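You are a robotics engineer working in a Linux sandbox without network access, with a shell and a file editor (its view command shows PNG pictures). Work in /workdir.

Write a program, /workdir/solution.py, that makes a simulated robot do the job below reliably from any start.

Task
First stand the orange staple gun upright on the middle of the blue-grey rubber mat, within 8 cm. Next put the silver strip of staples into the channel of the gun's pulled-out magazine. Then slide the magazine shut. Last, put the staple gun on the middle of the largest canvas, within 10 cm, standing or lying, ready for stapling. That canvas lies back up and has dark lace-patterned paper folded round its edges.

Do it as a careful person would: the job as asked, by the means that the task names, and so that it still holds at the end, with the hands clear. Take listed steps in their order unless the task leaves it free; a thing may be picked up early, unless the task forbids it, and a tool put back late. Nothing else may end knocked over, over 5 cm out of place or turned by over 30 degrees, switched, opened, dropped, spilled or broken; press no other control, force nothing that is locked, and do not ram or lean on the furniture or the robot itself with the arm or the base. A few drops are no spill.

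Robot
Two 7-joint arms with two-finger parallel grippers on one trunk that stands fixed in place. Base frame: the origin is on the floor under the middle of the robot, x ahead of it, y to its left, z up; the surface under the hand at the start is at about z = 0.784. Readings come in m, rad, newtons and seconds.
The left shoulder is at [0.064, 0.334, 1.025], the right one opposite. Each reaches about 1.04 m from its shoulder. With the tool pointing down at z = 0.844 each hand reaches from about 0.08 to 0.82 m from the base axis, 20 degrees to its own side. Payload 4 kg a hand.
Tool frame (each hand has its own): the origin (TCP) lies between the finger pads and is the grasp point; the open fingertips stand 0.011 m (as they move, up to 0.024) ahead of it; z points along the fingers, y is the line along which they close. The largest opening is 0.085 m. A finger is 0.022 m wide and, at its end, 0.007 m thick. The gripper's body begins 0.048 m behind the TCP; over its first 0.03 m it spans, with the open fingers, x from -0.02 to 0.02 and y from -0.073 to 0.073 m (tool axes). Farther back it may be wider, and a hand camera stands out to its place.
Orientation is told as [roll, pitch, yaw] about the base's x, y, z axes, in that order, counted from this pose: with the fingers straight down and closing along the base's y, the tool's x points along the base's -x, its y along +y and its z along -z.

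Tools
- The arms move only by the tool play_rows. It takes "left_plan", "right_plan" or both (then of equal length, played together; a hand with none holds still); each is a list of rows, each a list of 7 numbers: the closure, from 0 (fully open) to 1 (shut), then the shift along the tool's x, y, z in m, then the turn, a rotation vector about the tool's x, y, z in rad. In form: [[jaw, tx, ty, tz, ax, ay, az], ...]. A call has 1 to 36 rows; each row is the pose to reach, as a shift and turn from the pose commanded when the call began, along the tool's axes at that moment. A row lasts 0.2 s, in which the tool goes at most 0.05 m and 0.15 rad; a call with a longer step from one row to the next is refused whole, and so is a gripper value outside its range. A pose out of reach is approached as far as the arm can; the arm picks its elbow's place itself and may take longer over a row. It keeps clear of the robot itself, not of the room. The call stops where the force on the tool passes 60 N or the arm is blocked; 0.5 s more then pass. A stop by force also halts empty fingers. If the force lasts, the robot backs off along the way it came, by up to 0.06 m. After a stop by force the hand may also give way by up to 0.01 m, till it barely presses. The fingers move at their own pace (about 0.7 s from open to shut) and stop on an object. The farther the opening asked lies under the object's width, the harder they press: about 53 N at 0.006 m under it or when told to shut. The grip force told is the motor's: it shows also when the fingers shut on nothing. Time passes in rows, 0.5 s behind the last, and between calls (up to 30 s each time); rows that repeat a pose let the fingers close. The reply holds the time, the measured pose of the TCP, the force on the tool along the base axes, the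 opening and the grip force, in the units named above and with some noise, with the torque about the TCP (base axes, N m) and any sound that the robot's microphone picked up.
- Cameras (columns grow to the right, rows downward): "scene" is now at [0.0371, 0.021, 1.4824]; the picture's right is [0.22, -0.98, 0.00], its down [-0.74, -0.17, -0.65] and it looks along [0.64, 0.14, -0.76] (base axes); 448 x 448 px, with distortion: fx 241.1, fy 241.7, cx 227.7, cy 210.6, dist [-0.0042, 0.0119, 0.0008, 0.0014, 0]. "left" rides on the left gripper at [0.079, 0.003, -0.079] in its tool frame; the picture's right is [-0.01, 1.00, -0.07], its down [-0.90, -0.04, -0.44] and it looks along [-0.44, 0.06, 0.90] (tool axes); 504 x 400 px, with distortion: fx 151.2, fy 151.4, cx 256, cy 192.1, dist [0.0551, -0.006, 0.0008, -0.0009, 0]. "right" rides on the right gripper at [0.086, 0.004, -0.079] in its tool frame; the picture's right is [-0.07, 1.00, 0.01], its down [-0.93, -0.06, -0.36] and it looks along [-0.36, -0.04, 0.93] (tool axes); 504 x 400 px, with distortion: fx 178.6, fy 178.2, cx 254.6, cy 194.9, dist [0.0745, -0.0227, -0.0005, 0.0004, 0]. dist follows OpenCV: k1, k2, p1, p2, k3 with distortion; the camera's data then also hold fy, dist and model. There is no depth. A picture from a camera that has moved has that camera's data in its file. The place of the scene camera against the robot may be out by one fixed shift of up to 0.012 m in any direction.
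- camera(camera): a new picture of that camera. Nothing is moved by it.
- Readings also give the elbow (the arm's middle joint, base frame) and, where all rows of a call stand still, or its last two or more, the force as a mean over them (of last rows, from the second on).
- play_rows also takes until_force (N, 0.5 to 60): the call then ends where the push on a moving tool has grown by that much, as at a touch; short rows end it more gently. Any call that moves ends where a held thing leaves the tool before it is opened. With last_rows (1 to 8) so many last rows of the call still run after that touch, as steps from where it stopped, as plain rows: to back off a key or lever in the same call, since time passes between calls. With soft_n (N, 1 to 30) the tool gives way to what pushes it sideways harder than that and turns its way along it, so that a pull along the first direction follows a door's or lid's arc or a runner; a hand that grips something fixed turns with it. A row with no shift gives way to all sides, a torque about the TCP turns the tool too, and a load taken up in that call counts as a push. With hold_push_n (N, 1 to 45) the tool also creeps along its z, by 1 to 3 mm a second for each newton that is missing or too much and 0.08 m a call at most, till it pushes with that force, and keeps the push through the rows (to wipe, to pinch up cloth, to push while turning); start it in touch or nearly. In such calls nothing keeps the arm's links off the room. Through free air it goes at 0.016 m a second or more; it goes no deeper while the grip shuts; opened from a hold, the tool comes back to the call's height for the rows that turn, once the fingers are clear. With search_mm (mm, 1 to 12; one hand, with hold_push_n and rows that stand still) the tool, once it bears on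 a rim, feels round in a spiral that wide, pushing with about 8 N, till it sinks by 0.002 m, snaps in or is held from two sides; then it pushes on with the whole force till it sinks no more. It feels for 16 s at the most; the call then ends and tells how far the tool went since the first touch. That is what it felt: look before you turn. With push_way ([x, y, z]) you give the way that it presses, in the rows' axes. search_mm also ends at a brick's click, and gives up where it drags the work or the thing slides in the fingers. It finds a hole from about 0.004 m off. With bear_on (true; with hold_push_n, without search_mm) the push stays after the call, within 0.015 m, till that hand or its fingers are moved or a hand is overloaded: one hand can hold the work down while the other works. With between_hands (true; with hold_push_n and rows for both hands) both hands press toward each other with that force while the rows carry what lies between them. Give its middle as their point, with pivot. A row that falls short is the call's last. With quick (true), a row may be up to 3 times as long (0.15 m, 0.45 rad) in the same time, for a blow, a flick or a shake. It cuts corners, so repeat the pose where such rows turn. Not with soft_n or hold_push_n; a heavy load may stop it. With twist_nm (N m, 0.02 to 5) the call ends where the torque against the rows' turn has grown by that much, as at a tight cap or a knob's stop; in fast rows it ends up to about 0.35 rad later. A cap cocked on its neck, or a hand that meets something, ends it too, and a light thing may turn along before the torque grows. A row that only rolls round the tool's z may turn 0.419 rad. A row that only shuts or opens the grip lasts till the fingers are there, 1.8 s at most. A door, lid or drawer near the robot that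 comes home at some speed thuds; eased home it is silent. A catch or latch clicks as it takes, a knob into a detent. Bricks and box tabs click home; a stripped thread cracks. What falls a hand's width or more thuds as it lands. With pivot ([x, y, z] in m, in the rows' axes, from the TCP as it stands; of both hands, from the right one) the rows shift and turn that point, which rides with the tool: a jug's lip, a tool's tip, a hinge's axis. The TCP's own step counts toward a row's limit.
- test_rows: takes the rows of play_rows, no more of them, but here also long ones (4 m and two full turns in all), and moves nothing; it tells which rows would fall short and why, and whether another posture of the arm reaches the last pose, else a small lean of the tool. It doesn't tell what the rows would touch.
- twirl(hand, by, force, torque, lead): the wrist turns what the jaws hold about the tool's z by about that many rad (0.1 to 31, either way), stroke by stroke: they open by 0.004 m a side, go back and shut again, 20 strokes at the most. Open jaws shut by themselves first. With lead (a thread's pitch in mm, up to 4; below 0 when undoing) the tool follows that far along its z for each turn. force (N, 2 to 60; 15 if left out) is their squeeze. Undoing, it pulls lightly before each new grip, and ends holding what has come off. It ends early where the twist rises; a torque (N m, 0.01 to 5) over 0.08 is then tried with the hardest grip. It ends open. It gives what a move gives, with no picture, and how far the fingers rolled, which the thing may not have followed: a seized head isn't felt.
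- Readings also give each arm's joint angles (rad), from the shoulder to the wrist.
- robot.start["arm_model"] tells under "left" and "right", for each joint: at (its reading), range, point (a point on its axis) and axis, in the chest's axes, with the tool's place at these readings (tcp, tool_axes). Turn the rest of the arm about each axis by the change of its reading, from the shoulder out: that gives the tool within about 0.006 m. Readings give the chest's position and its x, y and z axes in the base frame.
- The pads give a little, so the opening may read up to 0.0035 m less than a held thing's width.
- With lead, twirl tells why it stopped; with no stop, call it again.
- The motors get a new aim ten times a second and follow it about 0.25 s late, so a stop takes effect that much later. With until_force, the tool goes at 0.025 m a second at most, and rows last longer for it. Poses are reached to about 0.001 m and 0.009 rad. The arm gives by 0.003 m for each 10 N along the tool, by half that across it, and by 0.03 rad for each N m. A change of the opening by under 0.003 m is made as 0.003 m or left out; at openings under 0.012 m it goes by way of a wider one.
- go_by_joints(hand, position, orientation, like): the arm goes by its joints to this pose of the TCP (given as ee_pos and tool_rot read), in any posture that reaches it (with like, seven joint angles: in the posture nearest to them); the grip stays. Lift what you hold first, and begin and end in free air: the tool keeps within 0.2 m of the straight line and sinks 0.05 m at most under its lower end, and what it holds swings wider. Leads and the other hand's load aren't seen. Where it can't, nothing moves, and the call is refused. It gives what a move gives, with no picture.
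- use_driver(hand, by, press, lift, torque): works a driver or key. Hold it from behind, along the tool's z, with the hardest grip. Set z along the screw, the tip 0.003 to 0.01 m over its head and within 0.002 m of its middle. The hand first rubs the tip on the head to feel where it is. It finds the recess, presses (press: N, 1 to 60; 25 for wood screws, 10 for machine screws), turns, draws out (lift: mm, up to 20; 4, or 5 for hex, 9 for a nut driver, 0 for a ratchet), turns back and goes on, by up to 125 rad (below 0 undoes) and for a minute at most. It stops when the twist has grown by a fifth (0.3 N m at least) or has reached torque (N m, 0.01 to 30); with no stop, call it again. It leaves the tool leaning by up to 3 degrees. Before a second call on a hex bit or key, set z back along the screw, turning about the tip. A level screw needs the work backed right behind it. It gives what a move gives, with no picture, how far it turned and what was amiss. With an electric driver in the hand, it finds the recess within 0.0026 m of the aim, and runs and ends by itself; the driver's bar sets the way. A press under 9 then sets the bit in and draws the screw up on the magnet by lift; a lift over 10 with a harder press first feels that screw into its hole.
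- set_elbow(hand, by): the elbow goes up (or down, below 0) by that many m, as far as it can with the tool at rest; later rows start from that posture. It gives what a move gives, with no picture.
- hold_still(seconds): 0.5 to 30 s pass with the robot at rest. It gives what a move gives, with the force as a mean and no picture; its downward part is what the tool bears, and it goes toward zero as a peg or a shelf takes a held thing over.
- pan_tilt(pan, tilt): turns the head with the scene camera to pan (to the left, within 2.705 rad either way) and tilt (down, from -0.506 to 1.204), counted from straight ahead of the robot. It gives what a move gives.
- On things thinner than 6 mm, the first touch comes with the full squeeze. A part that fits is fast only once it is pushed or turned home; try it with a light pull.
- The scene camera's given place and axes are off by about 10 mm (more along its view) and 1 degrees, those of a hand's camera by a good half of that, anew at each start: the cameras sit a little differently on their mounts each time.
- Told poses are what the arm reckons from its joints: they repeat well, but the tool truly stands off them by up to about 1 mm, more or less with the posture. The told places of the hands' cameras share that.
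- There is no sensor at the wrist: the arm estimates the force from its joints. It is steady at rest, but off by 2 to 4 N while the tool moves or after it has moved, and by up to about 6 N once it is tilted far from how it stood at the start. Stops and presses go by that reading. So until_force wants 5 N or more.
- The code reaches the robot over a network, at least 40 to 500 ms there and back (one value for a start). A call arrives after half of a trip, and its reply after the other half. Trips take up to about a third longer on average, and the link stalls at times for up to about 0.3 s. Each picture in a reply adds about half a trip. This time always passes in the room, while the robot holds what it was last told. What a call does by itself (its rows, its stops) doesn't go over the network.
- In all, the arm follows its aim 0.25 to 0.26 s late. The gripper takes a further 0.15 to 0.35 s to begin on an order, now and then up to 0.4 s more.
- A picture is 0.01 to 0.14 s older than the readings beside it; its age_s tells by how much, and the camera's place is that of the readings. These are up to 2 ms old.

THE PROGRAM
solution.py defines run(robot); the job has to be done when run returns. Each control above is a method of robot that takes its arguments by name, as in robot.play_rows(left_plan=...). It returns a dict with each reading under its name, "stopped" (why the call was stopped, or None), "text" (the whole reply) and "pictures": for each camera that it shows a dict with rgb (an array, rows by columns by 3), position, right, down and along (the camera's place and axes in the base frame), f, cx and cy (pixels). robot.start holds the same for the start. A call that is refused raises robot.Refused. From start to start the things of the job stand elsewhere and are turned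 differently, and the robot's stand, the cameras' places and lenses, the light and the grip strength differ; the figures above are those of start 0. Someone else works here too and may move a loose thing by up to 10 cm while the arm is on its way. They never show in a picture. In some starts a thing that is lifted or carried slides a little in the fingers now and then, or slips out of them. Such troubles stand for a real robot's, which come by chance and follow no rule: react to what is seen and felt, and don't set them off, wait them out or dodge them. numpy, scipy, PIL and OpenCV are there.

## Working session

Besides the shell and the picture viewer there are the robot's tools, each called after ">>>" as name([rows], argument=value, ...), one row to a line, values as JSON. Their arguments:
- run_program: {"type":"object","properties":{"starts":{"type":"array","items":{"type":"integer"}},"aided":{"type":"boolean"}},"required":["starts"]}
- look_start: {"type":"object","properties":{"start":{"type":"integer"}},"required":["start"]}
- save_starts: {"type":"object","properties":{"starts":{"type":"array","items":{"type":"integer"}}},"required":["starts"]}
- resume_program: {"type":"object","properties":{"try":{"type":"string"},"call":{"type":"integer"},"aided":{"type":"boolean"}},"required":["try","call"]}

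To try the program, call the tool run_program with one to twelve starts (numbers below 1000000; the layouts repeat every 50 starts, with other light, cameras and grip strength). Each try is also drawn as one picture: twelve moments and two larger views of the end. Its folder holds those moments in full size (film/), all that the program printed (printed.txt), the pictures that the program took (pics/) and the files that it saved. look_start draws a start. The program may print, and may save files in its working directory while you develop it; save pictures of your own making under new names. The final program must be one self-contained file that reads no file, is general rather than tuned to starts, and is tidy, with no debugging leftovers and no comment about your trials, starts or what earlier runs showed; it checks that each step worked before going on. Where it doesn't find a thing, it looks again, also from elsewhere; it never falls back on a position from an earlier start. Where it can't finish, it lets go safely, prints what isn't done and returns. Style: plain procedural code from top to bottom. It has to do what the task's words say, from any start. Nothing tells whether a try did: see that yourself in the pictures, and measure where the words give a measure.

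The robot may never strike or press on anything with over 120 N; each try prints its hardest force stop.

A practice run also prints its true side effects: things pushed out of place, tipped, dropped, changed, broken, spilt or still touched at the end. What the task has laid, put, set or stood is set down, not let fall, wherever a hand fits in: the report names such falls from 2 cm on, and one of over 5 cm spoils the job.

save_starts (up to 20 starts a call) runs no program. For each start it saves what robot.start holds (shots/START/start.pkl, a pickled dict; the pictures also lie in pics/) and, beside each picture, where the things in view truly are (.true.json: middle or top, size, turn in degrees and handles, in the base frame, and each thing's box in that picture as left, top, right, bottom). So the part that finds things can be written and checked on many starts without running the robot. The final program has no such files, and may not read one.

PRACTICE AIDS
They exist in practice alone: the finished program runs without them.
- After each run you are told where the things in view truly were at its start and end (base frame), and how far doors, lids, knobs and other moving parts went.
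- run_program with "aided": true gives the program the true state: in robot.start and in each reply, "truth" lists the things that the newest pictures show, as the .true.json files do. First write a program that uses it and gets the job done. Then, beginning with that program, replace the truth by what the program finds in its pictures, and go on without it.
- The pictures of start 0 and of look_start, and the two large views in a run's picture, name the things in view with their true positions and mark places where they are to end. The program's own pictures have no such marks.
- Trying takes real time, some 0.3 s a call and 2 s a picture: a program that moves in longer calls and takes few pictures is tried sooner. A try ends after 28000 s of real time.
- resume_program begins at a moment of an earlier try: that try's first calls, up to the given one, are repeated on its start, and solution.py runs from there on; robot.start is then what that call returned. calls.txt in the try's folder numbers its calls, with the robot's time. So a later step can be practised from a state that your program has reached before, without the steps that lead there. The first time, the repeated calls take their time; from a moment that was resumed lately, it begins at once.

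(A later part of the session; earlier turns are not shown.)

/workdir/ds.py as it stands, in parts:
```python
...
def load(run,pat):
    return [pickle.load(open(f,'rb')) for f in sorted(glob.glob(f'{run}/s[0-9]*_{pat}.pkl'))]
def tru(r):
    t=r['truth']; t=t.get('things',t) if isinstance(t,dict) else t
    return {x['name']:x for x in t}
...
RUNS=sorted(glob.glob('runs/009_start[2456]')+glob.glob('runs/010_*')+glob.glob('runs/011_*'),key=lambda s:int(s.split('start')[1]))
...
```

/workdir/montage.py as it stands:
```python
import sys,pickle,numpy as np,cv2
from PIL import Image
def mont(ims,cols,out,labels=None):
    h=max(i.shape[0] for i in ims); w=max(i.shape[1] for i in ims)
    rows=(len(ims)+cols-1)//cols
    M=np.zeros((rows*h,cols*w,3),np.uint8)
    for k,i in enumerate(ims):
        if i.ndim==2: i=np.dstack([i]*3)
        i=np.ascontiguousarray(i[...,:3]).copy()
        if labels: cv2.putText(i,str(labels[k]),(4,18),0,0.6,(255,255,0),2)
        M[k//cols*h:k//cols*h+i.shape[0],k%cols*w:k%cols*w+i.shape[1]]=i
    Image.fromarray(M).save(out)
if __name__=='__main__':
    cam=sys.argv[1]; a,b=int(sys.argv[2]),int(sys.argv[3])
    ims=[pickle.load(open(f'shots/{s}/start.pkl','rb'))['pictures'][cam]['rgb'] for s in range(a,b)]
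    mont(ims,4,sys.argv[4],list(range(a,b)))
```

```bash
cd /workdir && grep -v "^   [0-9]* \(play\|go_by\)" runs/012_start0/printed.txt | cut -c1-220 | head -90
```

```text
   5 pic left TRUE ([ 0.4898 -0.167   0.7976] rpy[90.6  0.  95.8]) strip [0.337, 0.401, 0.787] 62.0/0 silic [0.451, 0.163, 0.786] -80.0/0 large [0.913, 0.179, 0.792] -82.0/0
   8 pic left TRUE ([ 0.4898 -0.167   0.7976] rpy[90.6  0.  95.8]) strip [0.337, 0.401, 0.787] 62.0/0 silic [0.451, 0.163, 0.786] -80.0/0 large [0.913, 0.179, 0.792] -82.0/0
   11 pic left TRUE ([ 0.4898 -0.167   0.7976] rpy[90.6  0.  95.8]) strip [0.337, 0.401, 0.787] 62.0/0 silic [0.451, 0.163, 0.786] -80.0/0 large [0.913, 0.179, 0.792] -82.0/0
   14 pic left TRUE ([ 0.4898 -0.167   0.7976] rpy[90.6  0.  95.8]) strip [0.337, 0.401, 0.787] 62.0/0 silic [0.451, 0.163, 0.786] -80.0/0 large [0.913, 0.179, 0.792] -82.0/0
   17 pic left TRUE ([ 0.4898 -0.167   0.7976] rpy[90.6  0.  95.8]) strip [0.337, 0.401, 0.787] 62.0/0 silic [0.451, 0.163, 0.786] -80.0/0 large [0.913, 0.179, 0.792] -82.0/0
   20 pic left TRUE ([ 0.4898 -0.167   0.7976] rpy[90.6  0.  95.8]) strip [0.337, 0.401, 0.787] 62.0/0 silic [0.451, 0.163, 0.786] -80.0/0 large [0.913, 0.179, 0.792] -82.0/0
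> survey/calibrate ([-0.0017  0.0011 -0.0049 -0.0077  0.0021 -0.0119] 0.7836 953) 1.5s
   25 pic right TRUE ([ 0.4898 -0.167   0.7976] rpy[90.6  0.  95.8]) strip [0.337, 0.401, 0.787] 62.0/0 silic [0.451, 0.163, 0.786] -80.0/0 large [0.913, 0.179, 0.792] -82.0/0
   28 pic right TRUE ([ 0.4898 -0.167   0.7976] rpy[90.6  0.  95.8]) strip [0.337, 0.401, 0.787] 62.0/0 silic [0.451, 0.163, 0.786] -80.0/0 large [0.913, 0.179, 0.792] -82.0/0
   31 pic right TRUE ([ 0.4898 -0.167   0.7976] rpy[90.6  0.  95.8]) strip [0.337, 0.401, 0.787] 62.0/0 silic [0.451, 0.163, 0.786] -80.0/0 large [0.913, 0.179, 0.792] -82.0/0
   34 pic right TRUE ([ 0.4898 -0.167   0.7976] rpy[90.6  0.  95.8]) strip [0.337, 0.401, 0.787] 62.0/0 silic [0.451, 0.163, 0.786] -80.0/0 large [0.913, 0.179, 0.792] -82.0/0
   37 pic right TRUE ([ 0.4898 -0.167   0.7976] rpy[90.6  0.  95.8]) strip [0.337, 0.401, 0.787] 62.0/0 silic [0.451, 0.163, 0.786] -80.0/0 large [0.913, 0.179, 0.792] -82.0/0
> survey/calibrate ([ 0.0018  0.0051  0.0012 -0.0081 -0.     -0.0057] 0.7832 990) 1.2s
> do_job/survey None 3.1s
> do_job/find_strips (([0.338  0.4    0.7914] 2.6529 1.4438) ([0.5408 0.442  0.7914] 1.8151 0.2916) ([0.1988 0.3292 0.7914] 0.1396 0.2836)) 6.1s
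> find_mat/find_rectangle ([0.45   0.16   0.7894] 0.1745 0.8976) 0.4s
> do_job/find_mat None 0.4s
   42 pic right TRUE ([ 0.4898 -0.167   0.7976] rpy[90.6  0.  95.8]) strip [0.337, 0.401, 0.787] 62.0/0 silic [0.451, 0.163, 0.786] -80.0/0 large [0.913, 0.179, 0.792] -82.0/0
> find_canvas/find_rectangle ([0.918  0.176  0.7974] 0.1396 0.6088) 0.2s
   45 pic right TRUE ([ 0.4898 -0.167   0.7976] rpy[90.6  0.  95.8]) strip [0.337, 0.401, 0.787] 62.0/0 silic [0.451, 0.163, 0.786] -80.0/0 large [0.913, 0.179, 0.792] -82.0/0
> find_canvas/find_rectangle ([0.914  0.176  0.7974] 0.1396 0.7517) 0.2s
> do_job/find_canvas None 0.5s
   49 pic scene TRUE ([ 0.4898 -0.167   0.7976] rpy[90.6  0.  95.8]) strip [0.337, 0.401, 0.787] 62.0/0 silic [0.451, 0.163, 0.786] -80.0/0 large [0.913, 0.179, 0.792] -82.0/0
   52 pic right TRUE ([ 0.4898 -0.167   0.7976] rpy[90.6  0.  95.8]) strip [0.337, 0.401, 0.787] 62.0/0 silic [0.451, 0.163, 0.786] -80.0/0 large [0.913, 0.179, 0.792] -82.0/0
> find_gun/search_gun (([ 0.4895 -0.168   0.802 ] rpy[93.1 -0.2 95.7]) 0.9241) 0.3s
> do_job/find_gun view 0.3s
> do_job/place_on_mat ([0.45   0.14   0.7894] rpy[ 0.  0. 90.]) 0.2s
   55 pic right TRUE ([ 0.4898 -0.167   0.7976] rpy[90.6  0.  95.8]) strip [0.337, 0.401, 0.787] 62.0/0 silic [0.451, 0.163, 0.786] -80.0/0 large [0.913, 0.179, 0.792] -82.0/0
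> come_up_to_gun/fit_resting_gun (([ 0.49   -0.1683  0.797 ] rpy[88.  -0.  96.1]) 0.9643) 0.0s
> do_job/come_up_to_gun None 0.1s
   60 pic right TRUE ([ 0.4891 -0.1723  0.8393] rpy[91.3  1.1 98. ]) strip [0.337, 0.401, 0.787] 62.0/0 silic [0.451, 0.163, 0.786] -80.0/0 large [0.913, 0.179, 0.792] -82.0/0
> fit check_grip (([ 0.4886 -0.1728  0.8384] rpy[90.3  0.5 98.3]) 0.9587) guess ([ 0.489  -0.1682  0.8448] rpy[92.9 -0.7 96.1])
> do_job/check_grip False 0.1s
   63 pic right TRUE ([ 0.5048 -0.1886  0.8251] rpy[46.6  0.  89.4]) strip [0.337, 0.401, 0.787] 62.0/0 silic [0.451, 0.163, 0.786] -80.0/0 large [0.913, 0.179, 0.792] -82.0/0
> fit check_grip (([ 0.5041 -0.1892  0.825 ] rpy[47.2 -0.5 89.4]) 0.9213) guess ([ 0.5038 -0.1897  0.8242] rpy[45.2 -0.1 89.9])
> do_job/check_grip True 0.1s
   66 pic right TRUE ([0.5626 0.0294 0.8275] rpy[-0.6  0.6 89.4]) strip [0.337, 0.401, 0.787] 62.0/0 silic [0.451, 0.163, 0.786] -80.0/0 large [0.913, 0.179, 0.792] -82.0/0
> fit check_grip (([0.5634 0.0292 0.8275] rpy[-0.7  0.5 90. ]) 0.9391) guess ([0.5627 0.0299 0.8276] rpy[-0.2  0.2 90.1])
> do_job/check_grip True 0.1s
   69 pic right TRUE ([0.45   0.141  0.8235] rpy[ 0.   0.  89.4]) strip [0.337, 0.401, 0.787] 62.0/0 silic [0.451, 0.163, 0.786] -80.0/0 large [0.913, 0.179, 0.792] -82.0/0
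> fit check_grip (([0.4503 0.141  0.8232] rpy[ 0.2 -0.1 90.2]) 0.9321) guess ([0.4512 0.1406 0.8223] rpy[-0.3  0.1 89.7])
> do_job/check_grip True 0.1s
   75 pic right TRUE ([0.45   0.141  0.7895] rpy[ 0.   0.  89.4]) strip [0.337, 0.401, 0.787] 62.0/0 silic [0.451, 0.163, 0.786] -80.0/0 large [0.913, 0.179, 0.792] -82.0/0
> set_gun_down/fit_resting_gun (([0.4506 0.1407 0.7892] rpy[ 0.1 -0.3 89.9]) 0.9311) 0.0s
> do_job/set_gun_down None 0.1s
   83 pic scene TRUE ([0.45   0.141  0.7895] rpy[ 0.   0.  89.4]) strip [0.337, 0.401, 0.787] 62.0/0 silic [0.451, 0.163, 0.786] -80.0/0 large [0.913, 0.179, 0.792] -82.0/0
   86 pic right TRUE ([0.45   0.141  0.7895] rpy[ 0.   0.  89.4]) strip [0.337, 0.401, 0.787] 62.0/0 silic [0.451, 0.163, 0.786] -80.0/0 large [0.913, 0.179, 0.792] -82.0/0
> find_gun/search_gun (([0.4533 0.1393 0.7879] rpy[-0.6 -0.1 88.3]) 0.6196) 0.3s
   89 pic right TRUE ([0.45   0.141  0.7895] rpy[ 0.   0.  89.4]) strip [0.337, 0.401, 0.787] 62.0/0 silic [0.451, 0.163, 0.786] -80.0/0 large [0.913, 0.179, 0.792] -82.0/0
> find_gun/search_gun (([0.45   0.1416 0.7885] rpy[-0.1  0.  89. ]) 0.9308) 0.4s
> do_job/find_gun view 0.7s
> find_mat/find_rectangle ([0.618  0.188  0.7894] 0.1047 0.5499) 0.3s
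> do_job/find_mat None 0.3s
   94 pic right TRUE ([0.45   0.141  0.7895] rpy[ 0.   0.  89.4]) strip [0.337, 0.401, 0.787] 62.0/0 silic [0.451, 0.163, 0.786] -80.0/0 large [0.913, 0.179, 0.792] -82.0/0
> come_up_to_gun/fit_resting_gun (([0.4544 0.139  0.7891] rpy[-0.4  0.4 87.3]) 0.9383) 0.0s
> do_job/come_up_to_gun None 0.1s
   97 pic left TRUE ([0.45   0.141  0.7895] rpy[ 0.   0.  89.4]) strip [0.337, 0.401, 0.787] 62.0/0 silic [0.451, 0.163, 0.786] -80.0/0 large [0.913, 0.179, 0.792] -82.0/0
> do_job/watch view 0.0s
> do_job/place_on_mat ([0.618  0.158  0.7894] rpy[ 0.  0. 70.]) 0.2s
   102 pic left TRUE ([0.4528 0.1409 0.8417] rpy[ -0.7 -11.5  89.4]) strip [0.337, 0.401, 0.787] 62.0/0 silic [0.451, 0.163, 0.786] -80.0/0 large [0.913, 0.179, 0.792] -82.0/0
> fit check_grip (([0.4544 0.141  0.8381] rpy[ -0.4 -13.   89.4]) 0.8006) guess ([0.4516 0.1393 0.8416] rpy[ -0.1 -11.4  89.1])
> do_job/check_grip True 0.1s
   105 pic left TRUE ([0.5075 0.1466 0.8455] rpy[  0.  -10.4  81.8]) strip [0.337, 0.401, 0.787] 62.0/0 silic [0.451, 0.163, 0.786] -80.0/0 large [0.913, 0.179, 0.792] -82.0/0
> fit check_grip (([0.5101 0.1403 0.8418] rpy[-0.3 -9.9 82.4]) 0.8608) guess ([0.5099 0.1462 0.8421] rpy[ -0.  -11.8  82.2])
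> do_job/check_grip True 0.1s
   108 pic left TRUE ([0.5665 0.1586 0.8447] rpy[  0.5 -11.5  75.3]) strip [0.337, 0.401, 0.787] 62.0/0 silic [0.451, 0.163, 0.786] -80.0/0 large [0.913, 0.179, 0.792] -82.0/0
> fit check_grip (([0.5689 0.1544 0.8427] rpy[ -0.  -12.1  75.4]) 0.8368) guess ([0.5681 0.1524 0.841 ] rpy[  0.1 -11.3  75.5])
> do_job/check_grip True 0.1s
   109 set_el R t212 [0.5452, 0.08, 0.8943] F[1.2, -1.1, -4.7] o0.0276/53 q[-0.44  1.56 -1.27  1.9   0.67 -0.19  0.95] el1.03   
   112 pic left TRUE ([0.6151 0.1632 0.8437] rpy[ -0.  -11.6  70.3]) strip [0.337, 0.401, 0.787] 62.0/0 silic [0.451, 0.163, 0.786] -80.0/0 large [0.913, 0.179, 0.792] -82.0/0
> fit check_grip (([0.6176 0.1602 0.8429] rpy[ -0.  -11.1  70.4]) 0.8438) guess ([0.6172 0.1583 0.8421] rpy[ -0.  -11.5  70.5])
> do_job/check_grip True 0.1s
   115 pic left TRUE ([0.6157 0.1618 0.8145] rpy[ 0.6 -0.6 69.6]) strip [0.337, 0.401, 0.787] 62.0/0 silic [0.451, 0.163, 0.786] -80.0/0 large [0.913, 0.179, 0.792] -82.0/0
> fit check_grip (([0.6176 0.1583 0.8135] rpy[-0.  -0.7 69.8]) 0.8318) guess ([0.6186 0.1579 0.8141] rpy[ 0.1 -0.1 69.8])
> do_job/check_grip True 0.1s
   121 pic right TRUE ([0.616  0.1616 0.7886] rpy[ 3.5  1.7 69.6]) strip [0.337, 0.401, 0.787] 62.0/0 silic [0.451, 0.163, 0.786] -80.0/0 large [0.913, 0.179, 0.792] -82.0/0
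> set_gun_down/fit_resting_gun (([0.6276 0.1591 0.79  ] rpy[ 0.3 -0.6 64.9]) 0.9138) 0.0s
> do_job/set_gun_down None 0.1s
   128 pic scene TRUE  strip [0.337, 0.401, 0.787] 62.0/0 silic [0.451, 0.163, 0.786] -80.0/0 large [0.913, 0.179, 0.792] -82.0/0
   131 pic right TRUE ([0.616  0.1616 0.7886] rpy[ 3.5  1.7 69.6]) strip [0.337, 0.401, 0.787] 62.0/0 silic [0.451, 0.163, 0.786] -80.0/0 large [0.913, 0.179, 0.792] -82.0/0
> find_gun/search_gun (([0.5957 0.1544 0.7882] rpy[  -0.2    0.1 -112.4]) 0.2566) 0.4s
   134 pic right TRUE ([0.616  0.1616 0.7886] rpy[ 3.5  1.7 69.6]) strip [0.337, 0.401, 0.787] 62.0/0 silic [0.451, 0.163, 0.786] -80.0/0 large [0.913, 0.179, 0.792] -82.0/0
> find_gun/search_gun (([0.5996 0.1605 0.7881] rpy[ 0.2  0.1 75.4]) 0.2553) 0.4s
   137 pic right TRUE ([0.616  0.1616 0.7886] rpy[ 3.5  1.7 69.6]) strip [0.337, 0.401, 0.787] 62.0/0 silic [0.451, 0.163, 0.786] -80.0/0 large [0.913, 0.179, 0.792] -82.0/0
> find_gun/search_gun (([0.6199 0.1597 0.7881] rpy[ 0.3  0.3 70.3]) 0.8826) 0.4s
> do_job/find_gun view 1.2s
> find_mat/find_rectangle ([0.442  0.16   0.7894] 0.1745 0.6234) 0.3s
> do_job/find_mat None 0.3s
   142 pic right TRUE ([0.616  0.1616 0.7886] rpy[ 3.5  1.7 69.6]) strip [0.337, 0.401, 0.787] 62.0/0 silic [0.451, 0.163, 0.786] -80.0/0 large [0.913, 0.179, 0.792] -82.0/0
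> come_up_to_gun/fit_resting_gun (([0.6236 0.1608 0.7875] rpy[ 0.6  0.3 67.4]) 0.8886) 0.0s
```

```bash
cd /workdir && cut -c1-200 runs/012_start2/printed.txt | sed -n '48,400p' | sed 's/ silic.*//'
```

```text
> do_job/place_on_mat ([0.438  0.066  0.7797] rpy[  0.   0. 100.]) 0.2s
   53 play_r R t120 [0.5547, -0.1956, 0.8491] F[-1.5, 1.0, 0.3] o0.0439/0 q[ 0.29  0.69  0.08  1.54 -0.11  0.94 -1.3 ] el1.35   
   55 pic right TRUE ([ 0.4445 -0.2952  0.7876] rpy[90.6  0.  91.1]) strip [0.466, 0.299, 0.777] -24.0/0
> come_up_to_gun/fit_resting_gun (([ 0.4438 -0.2218  0.7901] rpy[91.2 -0.6 91.3]) 0.3954) 0.0s
Setback while standing the gun on the mat: the gun is no longer where it was seen
> let_go None 0.0s
   56 play_r R t124 [0.5546, -0.197, 0.849] F[-2.3, 0.6, -0.4] o0.0641/0 q[ 0.28  0.69  0.08  1.54 -0.11  0.94 -1.3 ] el1.35   
   57 play_r R t126 [0.5548, -0.1997, 0.9085] F[-0.8, 2.7, -0.3] o0.0641/0 q[ 0.28  0.61  0.09  1.47 -0.1   1.09 -1.3 ] el1.37   
   58 play_r R t127 [0.5553, -0.1995, 0.9831] F[-1.2, 1.8, -0.5] o0.0641/0 q[ 0.29  0.54  0.1   1.34 -0.1   1.28 -1.32] el1.39   
   59 go_by_ R t132 [0.4206, -0.3399, 1.0198] F[-0.9, 0.9, 0.5] o0.0641/0 q[-0.05  0.16 -0.02  1.78  0.    1.21  0.03] el1.44   
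> let_go None 0.0s
> let_go None 0.0s
> let_go None 0.0s
   62 pic scene TRUE ([ 0.4445 -0.2952  0.7876] rpy[90.6  0.  91.1]) strip [0.466, 0.299, 0.777] -24.0/0 large [0.936, 0.154, 0.782] 177.0/0
   63 play_r R t137 [0.4342, -0.2436, 1.0621] F[-0.4, -1.9, 1.1] o0.0852/0 q[ 0.14  0.05 -0.14  1.78  0.07  1.11 -0.29] el1.44   
   65 pic right TRUE ([ 0.4445 -0.2952  0.7876] rpy[90.6  0.  91.1]) strip [0.466, 0.299, 0.777] -24.0/0
> find_gun/search_gun (([ 0.4448 -0.294   0.7915] rpy[88.9 -2.  90.7]) 0.9361) 0.3s
> do_job/find_gun view 0.3s
> do_job/place_on_mat ([0.398  0.056  0.7797] rpy[ 0.  0. 90.]) 0.2s
   66 play_r R t142 [0.5335, -0.288, 0.8501] F[-0.7, -0.3, 0.6] o0.0451/0 q[ 0.12  0.6   0.08  1.71 -0.1   0.82 -1.11] el1.37   
   68 pic right TRUE ([ 0.4445 -0.2952  0.7876] rpy[90.6  0.  91.1]) strip [0.466, 0.299, 0.777] -24.0/0
> come_up_to_gun/fit_resting_gun (([ 0.444  -0.2974  0.7867] rpy[87.2 -0.2 92. ]) 0.9673) 0.0s
> do_job/come_up_to_gun None 0.1s
   69 play_r R t147 [0.5328, -0.2856, 0.8039] F[-2.5, 0.5, 2.3] o0.0451/0 q[ 0.12  0.68  0.07  1.75 -0.12  0.7  -1.09] el1.35 10  
   70 play_r R t148 [0.5335, -0.2855, 0.8048] F[-0.6, -0.2, 3.0] o0.0259/90 q[ 0.12  0.68  0.08  1.75 -0.12  0.7  -1.1 ] el1.35   
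   71 play_r R t150 [0.5324, -0.2863, 0.8444] F[0.0, -0.6, -4.1] o0.0259/91 q[ 0.13  0.61  0.09  1.72 -0.11  0.8  -1.11] el1.37   
   73 pic right TRUE ([ 0.4435 -0.2968  0.8254] rpy[89.4  0.  91.7]) strip [0.466, 0.299, 0.777] -24.0/0
> fit check_grip (([ 0.443  -0.2992  0.8254] rpy[88.  -0.4 92.5]) 0.9579) guess ([ 0.4427 -0.2944  0.8297] rpy[89.1 -1.8 90.4])
> do_job/check_grip False 0.1s
   74 play_r R t154 [0.5575, -0.1814, 0.8894] F[0.2, 0.2, -4.8] o0.0259/90 q[ 0.86  0.5   0.52  2.27 -0.19 -0.29 -1.43] el1.39   
   76 pic right TRUE ([ 0.505  -0.1886  0.8138] rpy[46.2  0.  89.4]) strip [0.466, 0.299, 0.777] -24.0/0
> fit check_grip (([ 0.5042 -0.1895  0.814 ] rpy[46.6 -0.5 89.7]) 0.9304) guess ([ 0.5043 -0.1909  0.8141] rpy[45.1  0.1 90.2])
> do_job/check_grip True 0.1s
   77 play_r R t158 [0.545, -0.0441, 0.9094] F[0.5, -0.3, -6.1] o0.0259/90 q[ 1.43  1.19  0.56  2.21 -1.05 -1.2  -1.57] el1.18   
   79 pic right TRUE ([ 0.563  -0.053   0.8195] rpy[ 0.  0. 90.]) strip [0.466, 0.299, 0.777] -24.0/0
> fit check_grip (([ 0.5638 -0.0535  0.819 ] rpy[-0.2 -0.  89.8]) 0.9339) guess ([ 0.5629 -0.0533  0.8189] rpy[-0.1 -0.  90.2])
> do_job/check_grip True 0.1s
   80 play_r R t163 [0.3801, 0.065, 0.9043] F[0.5, -1.7, -4.7] o0.0259/90 q[ 1.64  1.1   0.13  2.01 -1.56 -1.46 -1.13] el1.22   
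   82 pic right TRUE ([0.398  0.057  0.8145] rpy[ 0.  0. 90.]) strip [0.466, 0.299, 0.777] -24.0/0
> fit check_grip (([0.3979 0.0563 0.8145] rpy[-0.3 -0.3 90. ]) 0.9419) guess ([0.3987 0.0561 0.8139] rpy[-0.2 -0.1 89.8])
> do_job/check_grip True 0.1s
   83 play_r R t169 [0.3797, 0.0652, 0.8694] F[-1.1, -1.9, -4.8] o0.0257/90 q[ 1.64  1.19  0.13  1.96 -1.56 -1.46 -1.18] el1.18 7 stopped in row 15 (right hand): the force on the tool changed by as mu
   84 play_r R t170 [0.3796, 0.0652, 0.8695] F[-0.5, -1.7, -4.4] o0.0257/90 q[ 1.64  1.19  0.13  1.97 -1.56 -1.46 -1.18] el1.18 7 stopped in row 3 (right hand): the force on the tool changed by as muc
   85 play_r R t172 [0.3796, 0.0653, 0.8697] F[-0.6, -2.2, -0.4] o0.0461/0 q[ 1.64  1.19  0.13  1.97 -1.56 -1.46 -1.18] el1.18   
   86 play_r R t173 [0.3198, 0.0639, 0.869] F[-0.3, -0.8, -0.8] o0.0461/0 q[ 1.65  1.19 -0.06  1.96 -1.65 -1.64 -1.18] el1.18   
   88 pic right TRUE ([0.398  0.057  0.7795] rpy[ 0.  0. 90.]) strip [0.466, 0.299, 0.777] -24.0/0
> set_gun_down/fit_resting_gun (([0.3982 0.0565 0.7794] rpy[-0.4 -0.3 90.8]) 0.9262) 0.0s
> do_job/set_gun_down None 0.1s
   89 play_r R t177 [0.3208, 0.0634, 0.984] F[-0.4, -0.8, -2.1] o0.0461/0 q[ 1.59  0.9  -0.15  2.05 -1.63 -1.7  -0.98] el1.29   
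   90 play_r R t178 [0.3205, 0.0634, 1.0537] F[-0.9, -0.9, -0.8] o0.0461/0 q[ 1.58  0.72 -0.16  2.05 -1.63 -1.71 -0.8 ] el1.34   
   91 go_by_ R t183 [0.7003, -0.2001, 1.0999] F[-1.2, -0.7, -1.8] o0.0461/0 q[ 0.39  0.55  0.03  2.15 -0.4  -1.16 -0.98] el1.38   
   92 go_by_ R t188 [0.6504, -0.3404, 1.0803] F[-1.1, 0.6, -0.1] o0.0456/0 q[-0.1   0.22 -0.08  1.8  -0.01  0.34 -0.58] el1.44   
   93 go_by_ R t192 [0.42, -0.3404, 1.02] F[0.1, -1.1, -1.0] o0.0461/0 q[-0.06  0.16 -0.04  1.77  0.01  1.21  0.02] el1.44   
   96 pic scene TRUE ([0.398  0.057  0.7795] rpy[ 0.  0. 90.]) strip [0.466, 0.299, 0.777] -24.0/0 large [0.936, 0.154, 0.782] 177.0/0
   97 play_r R t199 [0.3333, 0.0956, 1.0626] F[-1.5, 1.7, 0.2] o0.0852/0 q[ 0.87  0.43 -0.38  1.31  0.35  1.37 -1.27] el1.41   
   99 pic right TRUE ([0.398  0.057  0.7795] rpy[ 0.  0. 90.]) strip [0.466, 0.299, 0.777] -24.0/0
> find_gun/search_gun (([ 0.4143 -0.0278  0.7787] rpy[ 0.   0.  59.6]) 0.1114) 0.3s
   100 play_r R t202 [0.2435, 0.0949, 1.0151] F[-1.0, -1.6, -0.2] o0.0852/0 q[ 1.45  0.35 -0.1   1.69  0.65  1.17 -1.83] el1.42   
   102 pic right TRUE ([0.398  0.057  0.7795] rpy[ 0.  0. 90.]) strip [0.466, 0.299, 0.777] -24.0/0
> find_gun/search_gun (([0.4003 0.0557 0.7787] rpy[-0.3 -0.2 90.2]) 0.8874) 0.3s
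> do_job/find_gun view 0.7s
> find_mat/find_rectangle ([0.438  0.076  0.7797] 0.8727 0.6256) 0.3s
> do_job/find_mat None 0.3s
   103 go_by_ R t211 [0.4196, -0.3405, 1.0198] F[-0.7, -0.7, 0.8] o0.0852/0 q[ 0.    0.16  0.04  1.78 -0.    1.21  0.04] el1.44   
   104 play_r L t215 [0.3989, 0.2653, 0.9835] F[-0.7, 1.1, -1.3] o0.0852/0 q[ 0.59  0.16  0.47  1.91 -0.08  1.09 -1.67] el1.44   
   105 play_r L t216 [0.3978, 0.2653, 0.9793] F[-0.7, 0.9, -0.5] o0.0852/0 q[ 0.59  0.17  0.47  1.92 -0.08  1.07 -1.66] el1.44   
   107 pic left TRUE ([0.398  0.057  0.7795] rpy[ 0.  0. 90.]) strip [0.466, 0.299, 0.777] -24.0/0
> fit look_into_channel (([0.3954 0.0582 0.7789] rpy[-0.2 -0.2 88.7]) 0.8362) guess ([0.4003 0.0557 0.7787] rpy[-0.3 -0.2 90.2])
   108 play_r L t220 [0.3995, 0.2223, 0.8594] F[-2.4, 2.0, -0.4] o0.0852/0 q[ 0.62  0.4   0.42  2.09 -0.26  0.7  -1.58] el1.41   
   110 pic left TRUE ([0.398  0.057  0.7795] rpy[ 0.  0. 90.]) strip [0.466, 0.299, 0.777] -24.0/0
> look_into_channel/centre_on_channel (([0.3977 0.0582 0.7797] rpy[ 0.   0.  89.9]) 2.4282) 0.3s
> look_into_channel/speckle_in_channel 0.0018732548 0.0s
> do_job/look_into_channel False 0.4s
   111 play_r L t224 [0.3981, 0.2229, 0.984] F[0.1, 0.7, 0.2] o0.0271/0 q[ 0.7   0.18  0.48  1.89 -0.1   1.09 -1.73] el1.44   
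   112 play_r L t226 [0.4633, 0.2897, 0.9829] F[-1.3, -0.4, -0.9] o0.0271/0 q[ 0.35  0.3   0.34  1.73 -0.11  1.14 -1.17] el1.43   
   113 play_r L t228 [0.4627, 0.2903, 0.8821] F[0.0, 2.4, -1.5] o0.0271/0 q[ 0.32  0.44  0.3   1.9  -0.17  0.83 -1.11] el1.41   
   115 pic left TRUE ([0.398  0.057  0.7795] rpy[ 0.  0. 90.]) strip [0.466, 0.299, 0.777] -24.0/0
> hover_over_strip/find_strips (([0.4664 0.2992 0.7817] 1.1519 1.3324)) 2.0s
   116 play_r L t233 [0.4672, 0.2996, 0.822] F[-0.8, 0.8, -0.9] o0.0271/0 q[ 0.26  0.56  0.26  1.96 -0.22  0.66 -1.01] el1.38   
   118 pic left TRUE ([0.398  0.057  0.7795] rpy[ 0.  0. 90.]) strip [0.466, 0.299, 0.777] -24.0/0
> hover_over_strip/find_strips (([0.4656 0.2992 0.7817] 1.1519 1.3863)) 2.1s
> find_strip/hover_over_strip ([0.4656 0.2992 0.7817] [0.4067 0.9135 0.    ]) 4.2s
> take_strip/find_strip ([0.4656 0.2992 0.7817] [0.4067 0.9135 0.    ]) 4.2s
   119 play_r L t238 [0.4675, 0.3037, 0.816] F[-0.2, 1.6, -0.7] o0.0271/0 q[ 0.24  0.57  0.26  1.96 -0.22  0.64 -1.  ] el1.38   
   120 play_r L t242 [0.4677, 0.3035, 0.7972] F[-1.4, 0.8, 0.6] o0.0271/0 q[ 0.23  0.61  0.24  1.97 -0.24  0.59 -0.98] el1.37 6 stopped in row 13 (left hand): the force on the tool changed by as muc 
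   121 play_r L t243 [0.4677, 0.3035, 0.7972] F[-0.6, 0.9, 0.8] o0.0271/0 q[ 0.23  0.61  0.24  1.97 -0.24  0.59 -0.98] el1.37 6 stopped in row 3 (left hand): the force on the tool changed by as much 
   122 play_r L t244 [0.4673, 0.3036, 0.8013] F[-1.0, 0.9, 0.3] o0.0271/0 q[ 0.24  0.6   0.24  1.97 -0.24  0.6  -0.99] el1.37   
   123 play_r L t246 [0.4672, 0.3036, 0.8013] F[-1.6, 1.0, 0.2] o0.0113/91 q[ 0.22  0.6   0.24  1.97 -0.25  0.6  -0.97] el1.37   
> do_job/take_strip None 4.2s
   124 play_r L t248 [0.4676, 0.3033, 0.8408] F[-0.5, 1.0, 0.1] o0.0113/91 q[ 0.25  0.52  0.27  1.94 -0.21  0.71 -1.  ] el1.39   
   125 play_r L t249 [0.3979, 0.2984, 0.8403] F[0.5, 0.7, -1.0] o0.0113/90 q[ 0.4   0.42  0.4   2.17 -0.27  0.6  -1.37] el1.41   
   126 play_r L t251 [0.3976, 0.2102, 0.8403] F[0.0, 2.3, -0.7] o0.0113/91 q[ 0.64  0.45  0.39  2.11 -0.28  0.64 -1.61] el1.40   
   128 pic left TRUE ([0.398  0.057  0.7795] rpy[ 0.  0. 90.]) strip [0.398, 0.206, 0.817] 0.0/0
> seat_strip/centre_on_channel (([0.3977 0.0582 0.7792] rpy[ 0.   0.  89.9]) 1.8081) 0.0s
   129 play_r L t254 [0.3984, 0.21, 0.8205] F[-0.3, -0.2, -0.4] o0.0113/91 q[ 0.61  0.5   0.37  2.12 -0.32  0.58 -1.59] el1.39   
   130 play_r L t255 [0.3974, 0.2101, 0.8204] F[-1.5, -0.4, -0.7] o0.0113/91 q[ 0.61  0.49  0.37  2.12 -0.32  0.58 -1.58] el1.39   
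   131 play_r L t256 [0.3984, 0.2099, 0.8215] F[-1.2, 0.7, -0.8] o0.0113/91 q[ 0.61  0.49  0.37  2.12 -0.32  0.57 -1.58] el1.39   
   132 play_r L t257 [0.3986, 0.211, 0.8202] F[-0.8, -0.1, -1.0] o0.0113/90 q[ 0.61  0.49  0.37  2.13 -0.32  0.57 -1.59] el1.39   
   133 play_r L t258 [0.3975, 0.2097, 0.8205] F[-0.8, -0.2, -0.7] o0.0113/91 q[ 0.61  0.49  0.37  2.12 -0.32  0.58 -1.58] el1.39   
   134 play_r L t260 [0.3976, 0.2097, 0.8152] F[0.6, 2.0, 0.1] o0.0113/91 q[ 0.6   0.51  0.36  2.12 -0.32  0.57 -1.58] el1.39 7  
   135 play_r L t262 [0.3976, 0.2097, 0.8153] F[0.5, 1.9, -0.2] o0.0199/0 q[ 0.6   0.51  0.36  2.12 -0.32  0.57 -1.58] el1.39   
   136 play_r L t265 [0.3974, 0.2101, 0.8741] F[-0.2, 1.3, -1.5] o0.0199/0 q[ 0.67  0.38  0.43  2.06 -0.23  0.75 -1.66] el1.42   
> do_job/seat_strip None 0.1s
   137 play_r L t266 [0.3971, 0.2103, 0.9841] F[0.5, 1.3, -1.5] o0.0852/0 q[ 0.74  0.2   0.48  1.87 -0.1   1.1  -1.79] el1.44   
   138 play_r L t268 [0.3983, 0.2677, 0.9834] F[-2.1, 1.2, -0.6] o0.0852/0 q[ 0.62  0.16  0.52  1.92 -0.09  1.08 -1.63] el1.44   
   139 play_r L t269 [0.3989, 0.268, 0.9788] F[-1.0, 1.2, 0.0] o0.0852/0 q[ 0.62  0.17  0.52  1.92 -0.1   1.07 -1.63] el1.44   
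   141 pic left TRUE ([0.398  0.056  0.7795] rpy[ 0.  0. 90.]) strip [0.398, 0.206, 0.786] 0.0/0
> fit look_into_channel (([0.395  0.0578 0.7793] rpy[ 0.  -0.  88.8]) 0.8604) guess ([0.3977 0.0582 0.7792] rpy[ 0.   0.  89.9])
   142 play_r L t274 [0.3979, 0.2235, 0.861] F[-1.0, 0.6, -0.5] o0.0852/0 q[ 0.63  0.4   0.43  2.09 -0.25  0.71 -1.59] el1.41   
   144 pic left TRUE ([0.398  0.056  0.7795] rpy[ 0.  0. 90.]) strip [0.398, 0.206, 0.786] 0.0/0
> look_into_channel/centre_on_channel (([0.3981 0.0577 0.7797] rpy[ 0.  0. 90.]) 2.4752) 0.3s
> look_into_channel/speckle_in_channel 0.022566557 0.0s
> do_job/look_into_channel True 0.4s
   145 go_by_ R t280 [0.4998, -0.36, 1.0492] F[-0.7, -0.2, 0.5] o0.0852/0 q[-0.79  0.63 -1.3   1.43  0.6   1.53  1.09] el1.37   
   146 go_by_ R t284 [0.3979, -0.1216, 0.9399] F[0.7, 1.2, 0.1] o0.0852/0 q[-1.02  1.54 -1.62  2.17  0.76  0.58  0.84] el1.04   
   147 play_r R t286 [0.3972, -0.0748, 0.8705] F[-1.7, 1.3, 1.1] o0.0684/0 q[-0.89  1.59 -1.39  2.19  0.92  0.35  0.83] el1.02   
   149 pic right TRUE ([0.398  0.056  0.7795] rpy[ 0.  0. 90.]) strip [0.398, 0.206, 0.786] 0.0/0
> come_up_to_gun/fit_resting_gun (([0.3983 0.0542 0.7805] rpy[-0.   0.1 89.6]) 0.9394) 0.0s
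> shut_magazine/come_up_to_gun None 0.1s
   150 play_r L t290 [0.3986, 0.2919, 0.8475] F[-1.4, 1.2, -1.0] o0.0000/73 q[-0.22  0.45  0.02  2.15 -0.59  0.72 -0.86] el1.40   
   151 play_r L t291 [0.3982, 0.2924, 0.8117] F[-0.8, 0.5, -0.5] o0.0000/72 q[-0.25  0.55 -0.02  2.17 -0.66  0.62 -0.76] el1.38   
   152 play_r R t295 [0.3989, -0.0138, 0.8457] F[0.1, 1.6, 1.8] o0.0684/0 q[-0.68  1.5  -1.21  2.18  0.99  0.07  0.76] el1.06 10  
   153 play_r R t297 [0.3992, -0.0141, 0.8459] F[0.4, 4.3, 3.2] o0.0276/90 q[-0.68  1.51 -1.22  2.18  0.99  0.08  0.76] el1.06   
   154 play_r L t302 [0.3976, 0.1838, 0.8117] F[0.7, 2.0, 0.3] o0.0000/72 q[ 0.01  0.54 -0.09  2.2  -0.78  0.49 -0.96] el1.39 15  ['heard: click']
   155 play_r L t304 [0.3976, 0.2449, 0.8125] F[-2.1, 0.7, -0.1] o0.0000/72 q[-0.14  0.54 -0.05  2.2  -0.72  0.56 -0.83] el1.39   
> do_job/shut_magazine None 0.1s
   156 play_r L t306 [0.3975, 0.2445, 0.9831] F[-0.5, 0.7, -0.7] o0.0000/72 q[-0.04  0.18  0.07  1.97 -0.45  1.09 -1.24] el1.44   
   157 play_r L t311 [0.677, 0.4595, 1.0199] F[-1.3, 2.3, 0.2] o0.0847/0 q[-0.67  0.86 -0.36  0.9  -0.44  1.44  1.64] el1.30   
   159 pic left TRUE ([0.4016 0.056  0.7795] rpy[-0.6  0.  89.4]) strip [0.403, 0.101, 0.786] 0.0/0
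> put_gun_on_canvas/watch view 0.0s
> put_gun_on_canvas/find_rectangle ([0.93   0.156  0.7877] 1.5359 0.6448) 0.2s
> put_gun_on_canvas/place_on_canvas ([0.9248 0.153  0.7737] rpy[ 0.   0.  29.5]) 0.0s
   160 play_r R t315 [0.3992, -0.025, 0.8812] F[-1.2, 2.0, -5.0] o0.0276/90 q[-0.81  1.77 -1.39  2.16  0.98  0.26  0.88] el0.95   
   162 pic left TRUE ([0.3994 0.0567 0.8285] rpy[  0.6 -10.4  90. ]) strip [0.4, 0.1, 0.844] 0.0/10
> fit check_grip (([0.3983 0.0546 0.8281] rpy[  0.4 -10.5  90.2]) 0.9044) guess ([0.3985 0.0536 0.8296] rpy[  0.4 -10.4  90.2])
> put_gun_on_canvas/check_grip True 0.1s
   163 play_r R t320 [0.5562, 0.0134, 0.8834] F[-1.4, 1.4, -4.0] o0.0276/90 q[-0.55  1.49 -1.13  2.    0.85 -0.36  0.74] el1.07   
   165 pic left TRUE ([0.5864 0.0901 0.8317] rpy[ -0.  -11.6  68.4]) strip [0.594, 0.106, 0.843] -22.0/11
> fit check_grip (([0.5894 0.0923 0.8297] rpy[  0.4 -14.1  68.5]) 0.8463) guess ([0.5849 0.0887 0.8319] rpy[  0.5 -11.5  68.2])
> put_gun_on_canvas/check_grip False 0.1s
   166 play_r R t323 [0.5518, 0.0122, 0.8888] F[1.4, 0.8, -5.7] o0.0276/91 q[-0.53  1.4  -1.1   2.03  0.79 -0.37  0.74] el1.10   
   168 pic left TRUE ([0.5818 0.0861 0.8342] rpy[-0.6 -8.6 68.6]) strip [0.59, 0.103, 0.844] -22.0/9
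> fit check_grip (([0.5852 0.0893 0.8293] rpy[ -0.3 -12.9  69.1]) 0.8175) guess ([0.5846 0.0888 0.8309] rpy[  0.1 -11.3  68.7])
> put_gun_on_canvas/check_grip True 0.1s
   169 set_el R t328 [0.552, 0.0124, 0.8893] F[-0.4, 1.4, -5.1] o0.0276/91 q[-0.59  1.57 -1.28  2.03  0.22 -0.26  1.43] el1.03   
   170 play_r R t330 [0.7098, 0.065, 0.8932] F[-1.6, 1.1, -4.4] o0.0276/90 q[-0.27  1.5  -1.26  1.71  0.   -0.58  1.37] el1.06   
   172 pic left TRUE ([0.7633 0.1227 0.836 ] rpy[-0.1 -7.5 47.5]) strip [0.776, 0.135, 0.846] -43.0/7
> fit check_grip (([0.7656 0.1212 0.8347] rpy[ 0.3 -8.7 47.9]) 0.8352) guess ([0.7672 0.1242 0.8314] rpy[  0.3 -11.6  47.9])
> put_gun_on_canvas/check_grip True 0.1s
   173 play_r R t336 [0.8518, 0.1156, 0.8877] F[-2.1, -1.1, -4.8] o0.0276/90 q[ 0.06  1.57 -1.26  1.17 -0.1  -0.69  1.38] el1.03   
   175 pic left TRUE ([0.9229 0.1548 0.8344] rpy[-0.1 -9.8 29.2]) strip [0.939, 0.162, 0.844] -61.0/10 large [0.936, 0.154, 0.782] 177.0/0
> fit check_grip (([0.9249 0.1543 0.8329] rpy[  0.3 -10.6  29.8]) 0.8581) guess ([0.9248 0.1526 0.8325] rpy[  0.1 -11.2  29.7])
> put_gun_on_canvas/check_grip True 0.1s
   176 play_r R t340 [0.8617, 0.1205, 0.8721] F[-0.5, 1.2, -5.4] o0.0276/91 q[ 0.12  1.47 -1.18  1.05 -0.56 -0.59  1.64] el1.07   
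   178 pic left TRUE ([0.9228 0.1532 0.8045] rpy[-0.6  0.6 28.6]) strip [0.941, 0.161, 0.812] -61.0/1 large [0.936, 0.154, 0.782] 177.0/0
> fit check_grip (([0.9257 0.1534 0.8031] rpy[-0.1 -0.9 29.6]) 0.8406) guess ([0.9256 0.1527 0.8035] rpy[-0.2 -0.2 29.4])
> put_gun_on_canvas/check_grip True 0.1s
   179 play_r R t346 [0.8622, 0.1204, 0.8414] F[-1.2, 0.1, -1.4] o0.0276/91 q[ 0.13  1.53 -1.18  1.04 -0.45 -0.59  1.58] el1.05 7 stopped in row 14 (right hand): the force on the tool changed by as mu
   180 play_r R t347 [0.8613, 0.1208, 0.8415] F[-0.8, -0.8, -0.1] o0.0276/91 q[ 0.13  1.53 -1.17  1.04 -0.46 -0.59  1.57] el1.05 7 stopped in row 4 (right hand): the force on the tool changed by as mu
   181 play_r R t350 [0.8612, 0.1208, 0.8418] F[-0.5, 0.8, 0.1] o0.0480/0 q[ 0.13  1.52 -1.16  1.04 -0.46 -0.59  1.57] el1.05   
   182 play_r R t352 [0.8124, 0.0945, 0.8634] F[-1.6, 1.7, 0.9] o0.0480/0 q[ 0.03  1.46 -1.19  1.32 -0.41 -0.75  1.49] el1.08   
   184 pic right TRUE ([0.924  0.153  0.7745] rpy[ 0.   0.  28.6]) strip [13.686, -30.802, -100.003] -62.0/0
> set_gun_down/fit_resting_gun (([0.9237 0.154  0.7757] rpy[ 0.2 -1.  28.9]) 0.9593) 0.0s
> put_gun_on_canvas/set_gun_down None 0.1s
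   185 play_r R t356 [0.7478, 0.0599, 0.954] F[-1.6, -0.3, -0.5] o0.0480/0 q[-0.09  1.26 -1.26  1.62 -0.57 -0.88  1.5 ] el1.16   
   187 pic left TRUE ([0.924  0.153  0.7745] rpy[ 0.   0.  28.6]) strip [13.686, -30.802, -100.003] -62.0/0
> put_gun_on_canvas/find_rectangle ([0.934  0.152  0.7877] 1.5359 0.4859) 0.2s
> put_gun_on_canvas/fit_resting_gun (([0.9255 0.1534 0.7747] rpy[ 0.1 -1.1 29.6]) 0.9075) 0.0s
> do_job/put_gun_on_canvas None 0.9s
> do_job None 8.1s
END t 357.8 calls 187
                                                                                                                                                                                                        
```

```bash
cd /workdir && cat > t23.py <<'EOF'
from ds import *
for run in RUNS:
    if not load(run,'done'): continue
    o=run[14:]
    for pat in ('ch4','shut','way','over','done','scene'):
        rs=load(run,pat)
        if rs:
            s=tru(rs[-1]).get('strip of staples'); o+=' | %s %s'%(pat,s and (s['centre'],s['yaw'],s['tilt']))
    print(o)
for f in sorted(glob.glob('runs/012_start2/s1[78]*.pkl')):
    r=pickle.load(open(f,'rb')); print(f,r['time_s'],tru(r).get('strip of staples'))
EOF
python3 t23.py
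```

```text
1 | ch4 ([0.4, 0.149, 0.787], 180.0, 0) | shut ([0.399, 0.054, 0.787], 180.0, 0) | way ([0.867, 0.016, 0.829], 114.0, 1) | over None | done None | scene None
3 | ch4 ([0.446, 0.131, 0.799], -6.0, 0) | shut ([0.436, 0.032, 0.799], -6.0, 0) | way ([0.799, -0.133, 0.84], -75.0, 0) | over None | done None | scene None
7 | ch4 ([0.478, 0.277, 0.803], -180.0, 0) | shut ([0.478, 0.175, 0.803], -180.0, 0) | way ([0.863, 0.012, 0.844], 114.0, 0) | over None | done None | scene None
8 | ch4 ([0.396, 0.235, 0.789], -1.0, 0) | shut ([0.393, 0.107, 0.789], -1.0, 0) | way ([0.799, 0.076, 0.823], -60.0, 3) | over None | done None | scene None
9 | ch4 ([0.471, 0.18, 0.792], 0.0, 0) | shut ([0.469, 0.084, 0.791], 0.0, 0) | way ([0.837, -0.11, 0.832], -73.0, 0) | over None | done None | scene None
10 | ch4 ([0.391, 0.14, 0.792], -1.0, 180) | shut ([0.391, 0.039, 0.792], -1.0, 180) | way ([0.817, 0.104, 0.831], -60.0, 180) | over None | done None | scene None
12 | ch4 ([0.415, 0.257, 0.795], 179.0, 0) | shut ([0.414, 0.161, 0.795], 179.0, 0) | way None | over None | done None | scene None
13 | ch4 ([0.462, 0.341, 0.785], 179.0, 0) | shut ([0.461, 0.22, 0.785], 179.0, 0) | way ([0.824, 0.089, 0.797], 119.0, 14) | over None | done None | scene None
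14 | ch4 ([0.398, 0.131, 0.798], 0.0, 1) | shut ([0.396, 0.037, 0.798], -1.0, 1) | way ([0.894, -0.058, 0.819], -71.0, 9) | over None | done None | scene None
15 | ch4 ([0.415, 0.235, 0.789], -1.0, 90) | shut None | way None | over None | done None | scene None
16 | ch4 ([0.395, 0.317, 0.79], 179.0, 0) | shut ([0.394, 0.221, 0.79], 179.0, 0) | way ([0.871, -0.054, 0.831], 109.0, 0) | over None | done None | scene None
17 | ch4 ([0.393, 0.18, 0.795], -180.0, 0) | shut ([0.391, 0.084, 0.794], -180.0, 0) | way ([0.895, -0.06, 0.834], 109.0, 1) | over None | done None | scene None
18 | ch4 ([0.392, 0.112, 0.79], -1.0, 0) | shut ([0.393, 0.008, 0.79], 0.0, 0) | way ([0.805, 0.102, 0.828], -59.0, 1) | over None | done None | scene None
19 | ch4 ([0.458, 0.222, 0.789], 179.0, 0) | shut ([0.458, 0.12, 0.789], 179.0, 0) | way ([0.837, 0.062, 0.829], 116.0, 0) | over None | done None | scene None
20 | ch4 ([0.398, 0.116, 0.795], 180.0, 0) | shut ([0.398, 0.022, 0.795], 180.0, 0) | way ([0.878, -0.022, 0.81], 111.0, 10) | over None | done None | scene None
21 | ch4 ([0.432, 0.254, 0.8], -1.0, 0) | shut ([0.432, 0.159, 0.8], -1.0, 0) | way ([0.811, 0.126, 0.837], -58.0, 1) | over None | done None | scene None
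22 | ch4 ([0.515, 0.256, 0.785], -1.0, 0) | shut ([0.514, 0.161, 0.785], -1.0, 0) | way ([0.866, 0.018, 0.826], -66.0, 0) | over None | done None | scene None
runs/012_start2/s172_check_grip.pkl 331.8 {'name': 'strip of staples', 'centre': [0.776, 0.135, 0.846], 'size': [0.011, 0.06, 0.008], 'yaw': -43.0, 'tilt': 7, 'foot_top_z': [0.838, 0.854]}
runs/012_start2/s175_check_grip.pkl 337.1 {'name': 'strip of staples', 'centre': [0.939, 0.162, 0.844], 'size': [0.011, 0.06, 0.008], 'yaw': -61.0, 'tilt': 10, 'foot_top_z': [0.835, 0.853]}
runs/012_start2/s178_check_grip.pkl 341.3 {'name': 'strip of staples', 'centre': [0.941, 0.161, 0.812], 'size': [0.011, 0.06, 0.008], 'yaw': -61.0, 'tilt': 1, 'foot_top_z': [0.807, 0.816]}
runs/012_start2/s184_set_gun_down.pkl 353.5 {'name': 'strip of staples', 'centre': [13.686, -30.802, -100.003], 'size': [0.011, 0.06, 0.008], 'yaw': -62.0, 'tilt': 0, 'foot_top_z': [-100.007, -99.999]}
runs/012_start2/s187_put_gun_on_canvas.pkl 357.8 {'name': 'strip of staples', 'centre': [13.686, -30.802, -100.003], 'size': [0.011, 0.06, 0.008], 'yaw': -62.0, 'tilt': 0, 'foot_top_z': [-100.007, -99.999]}
```

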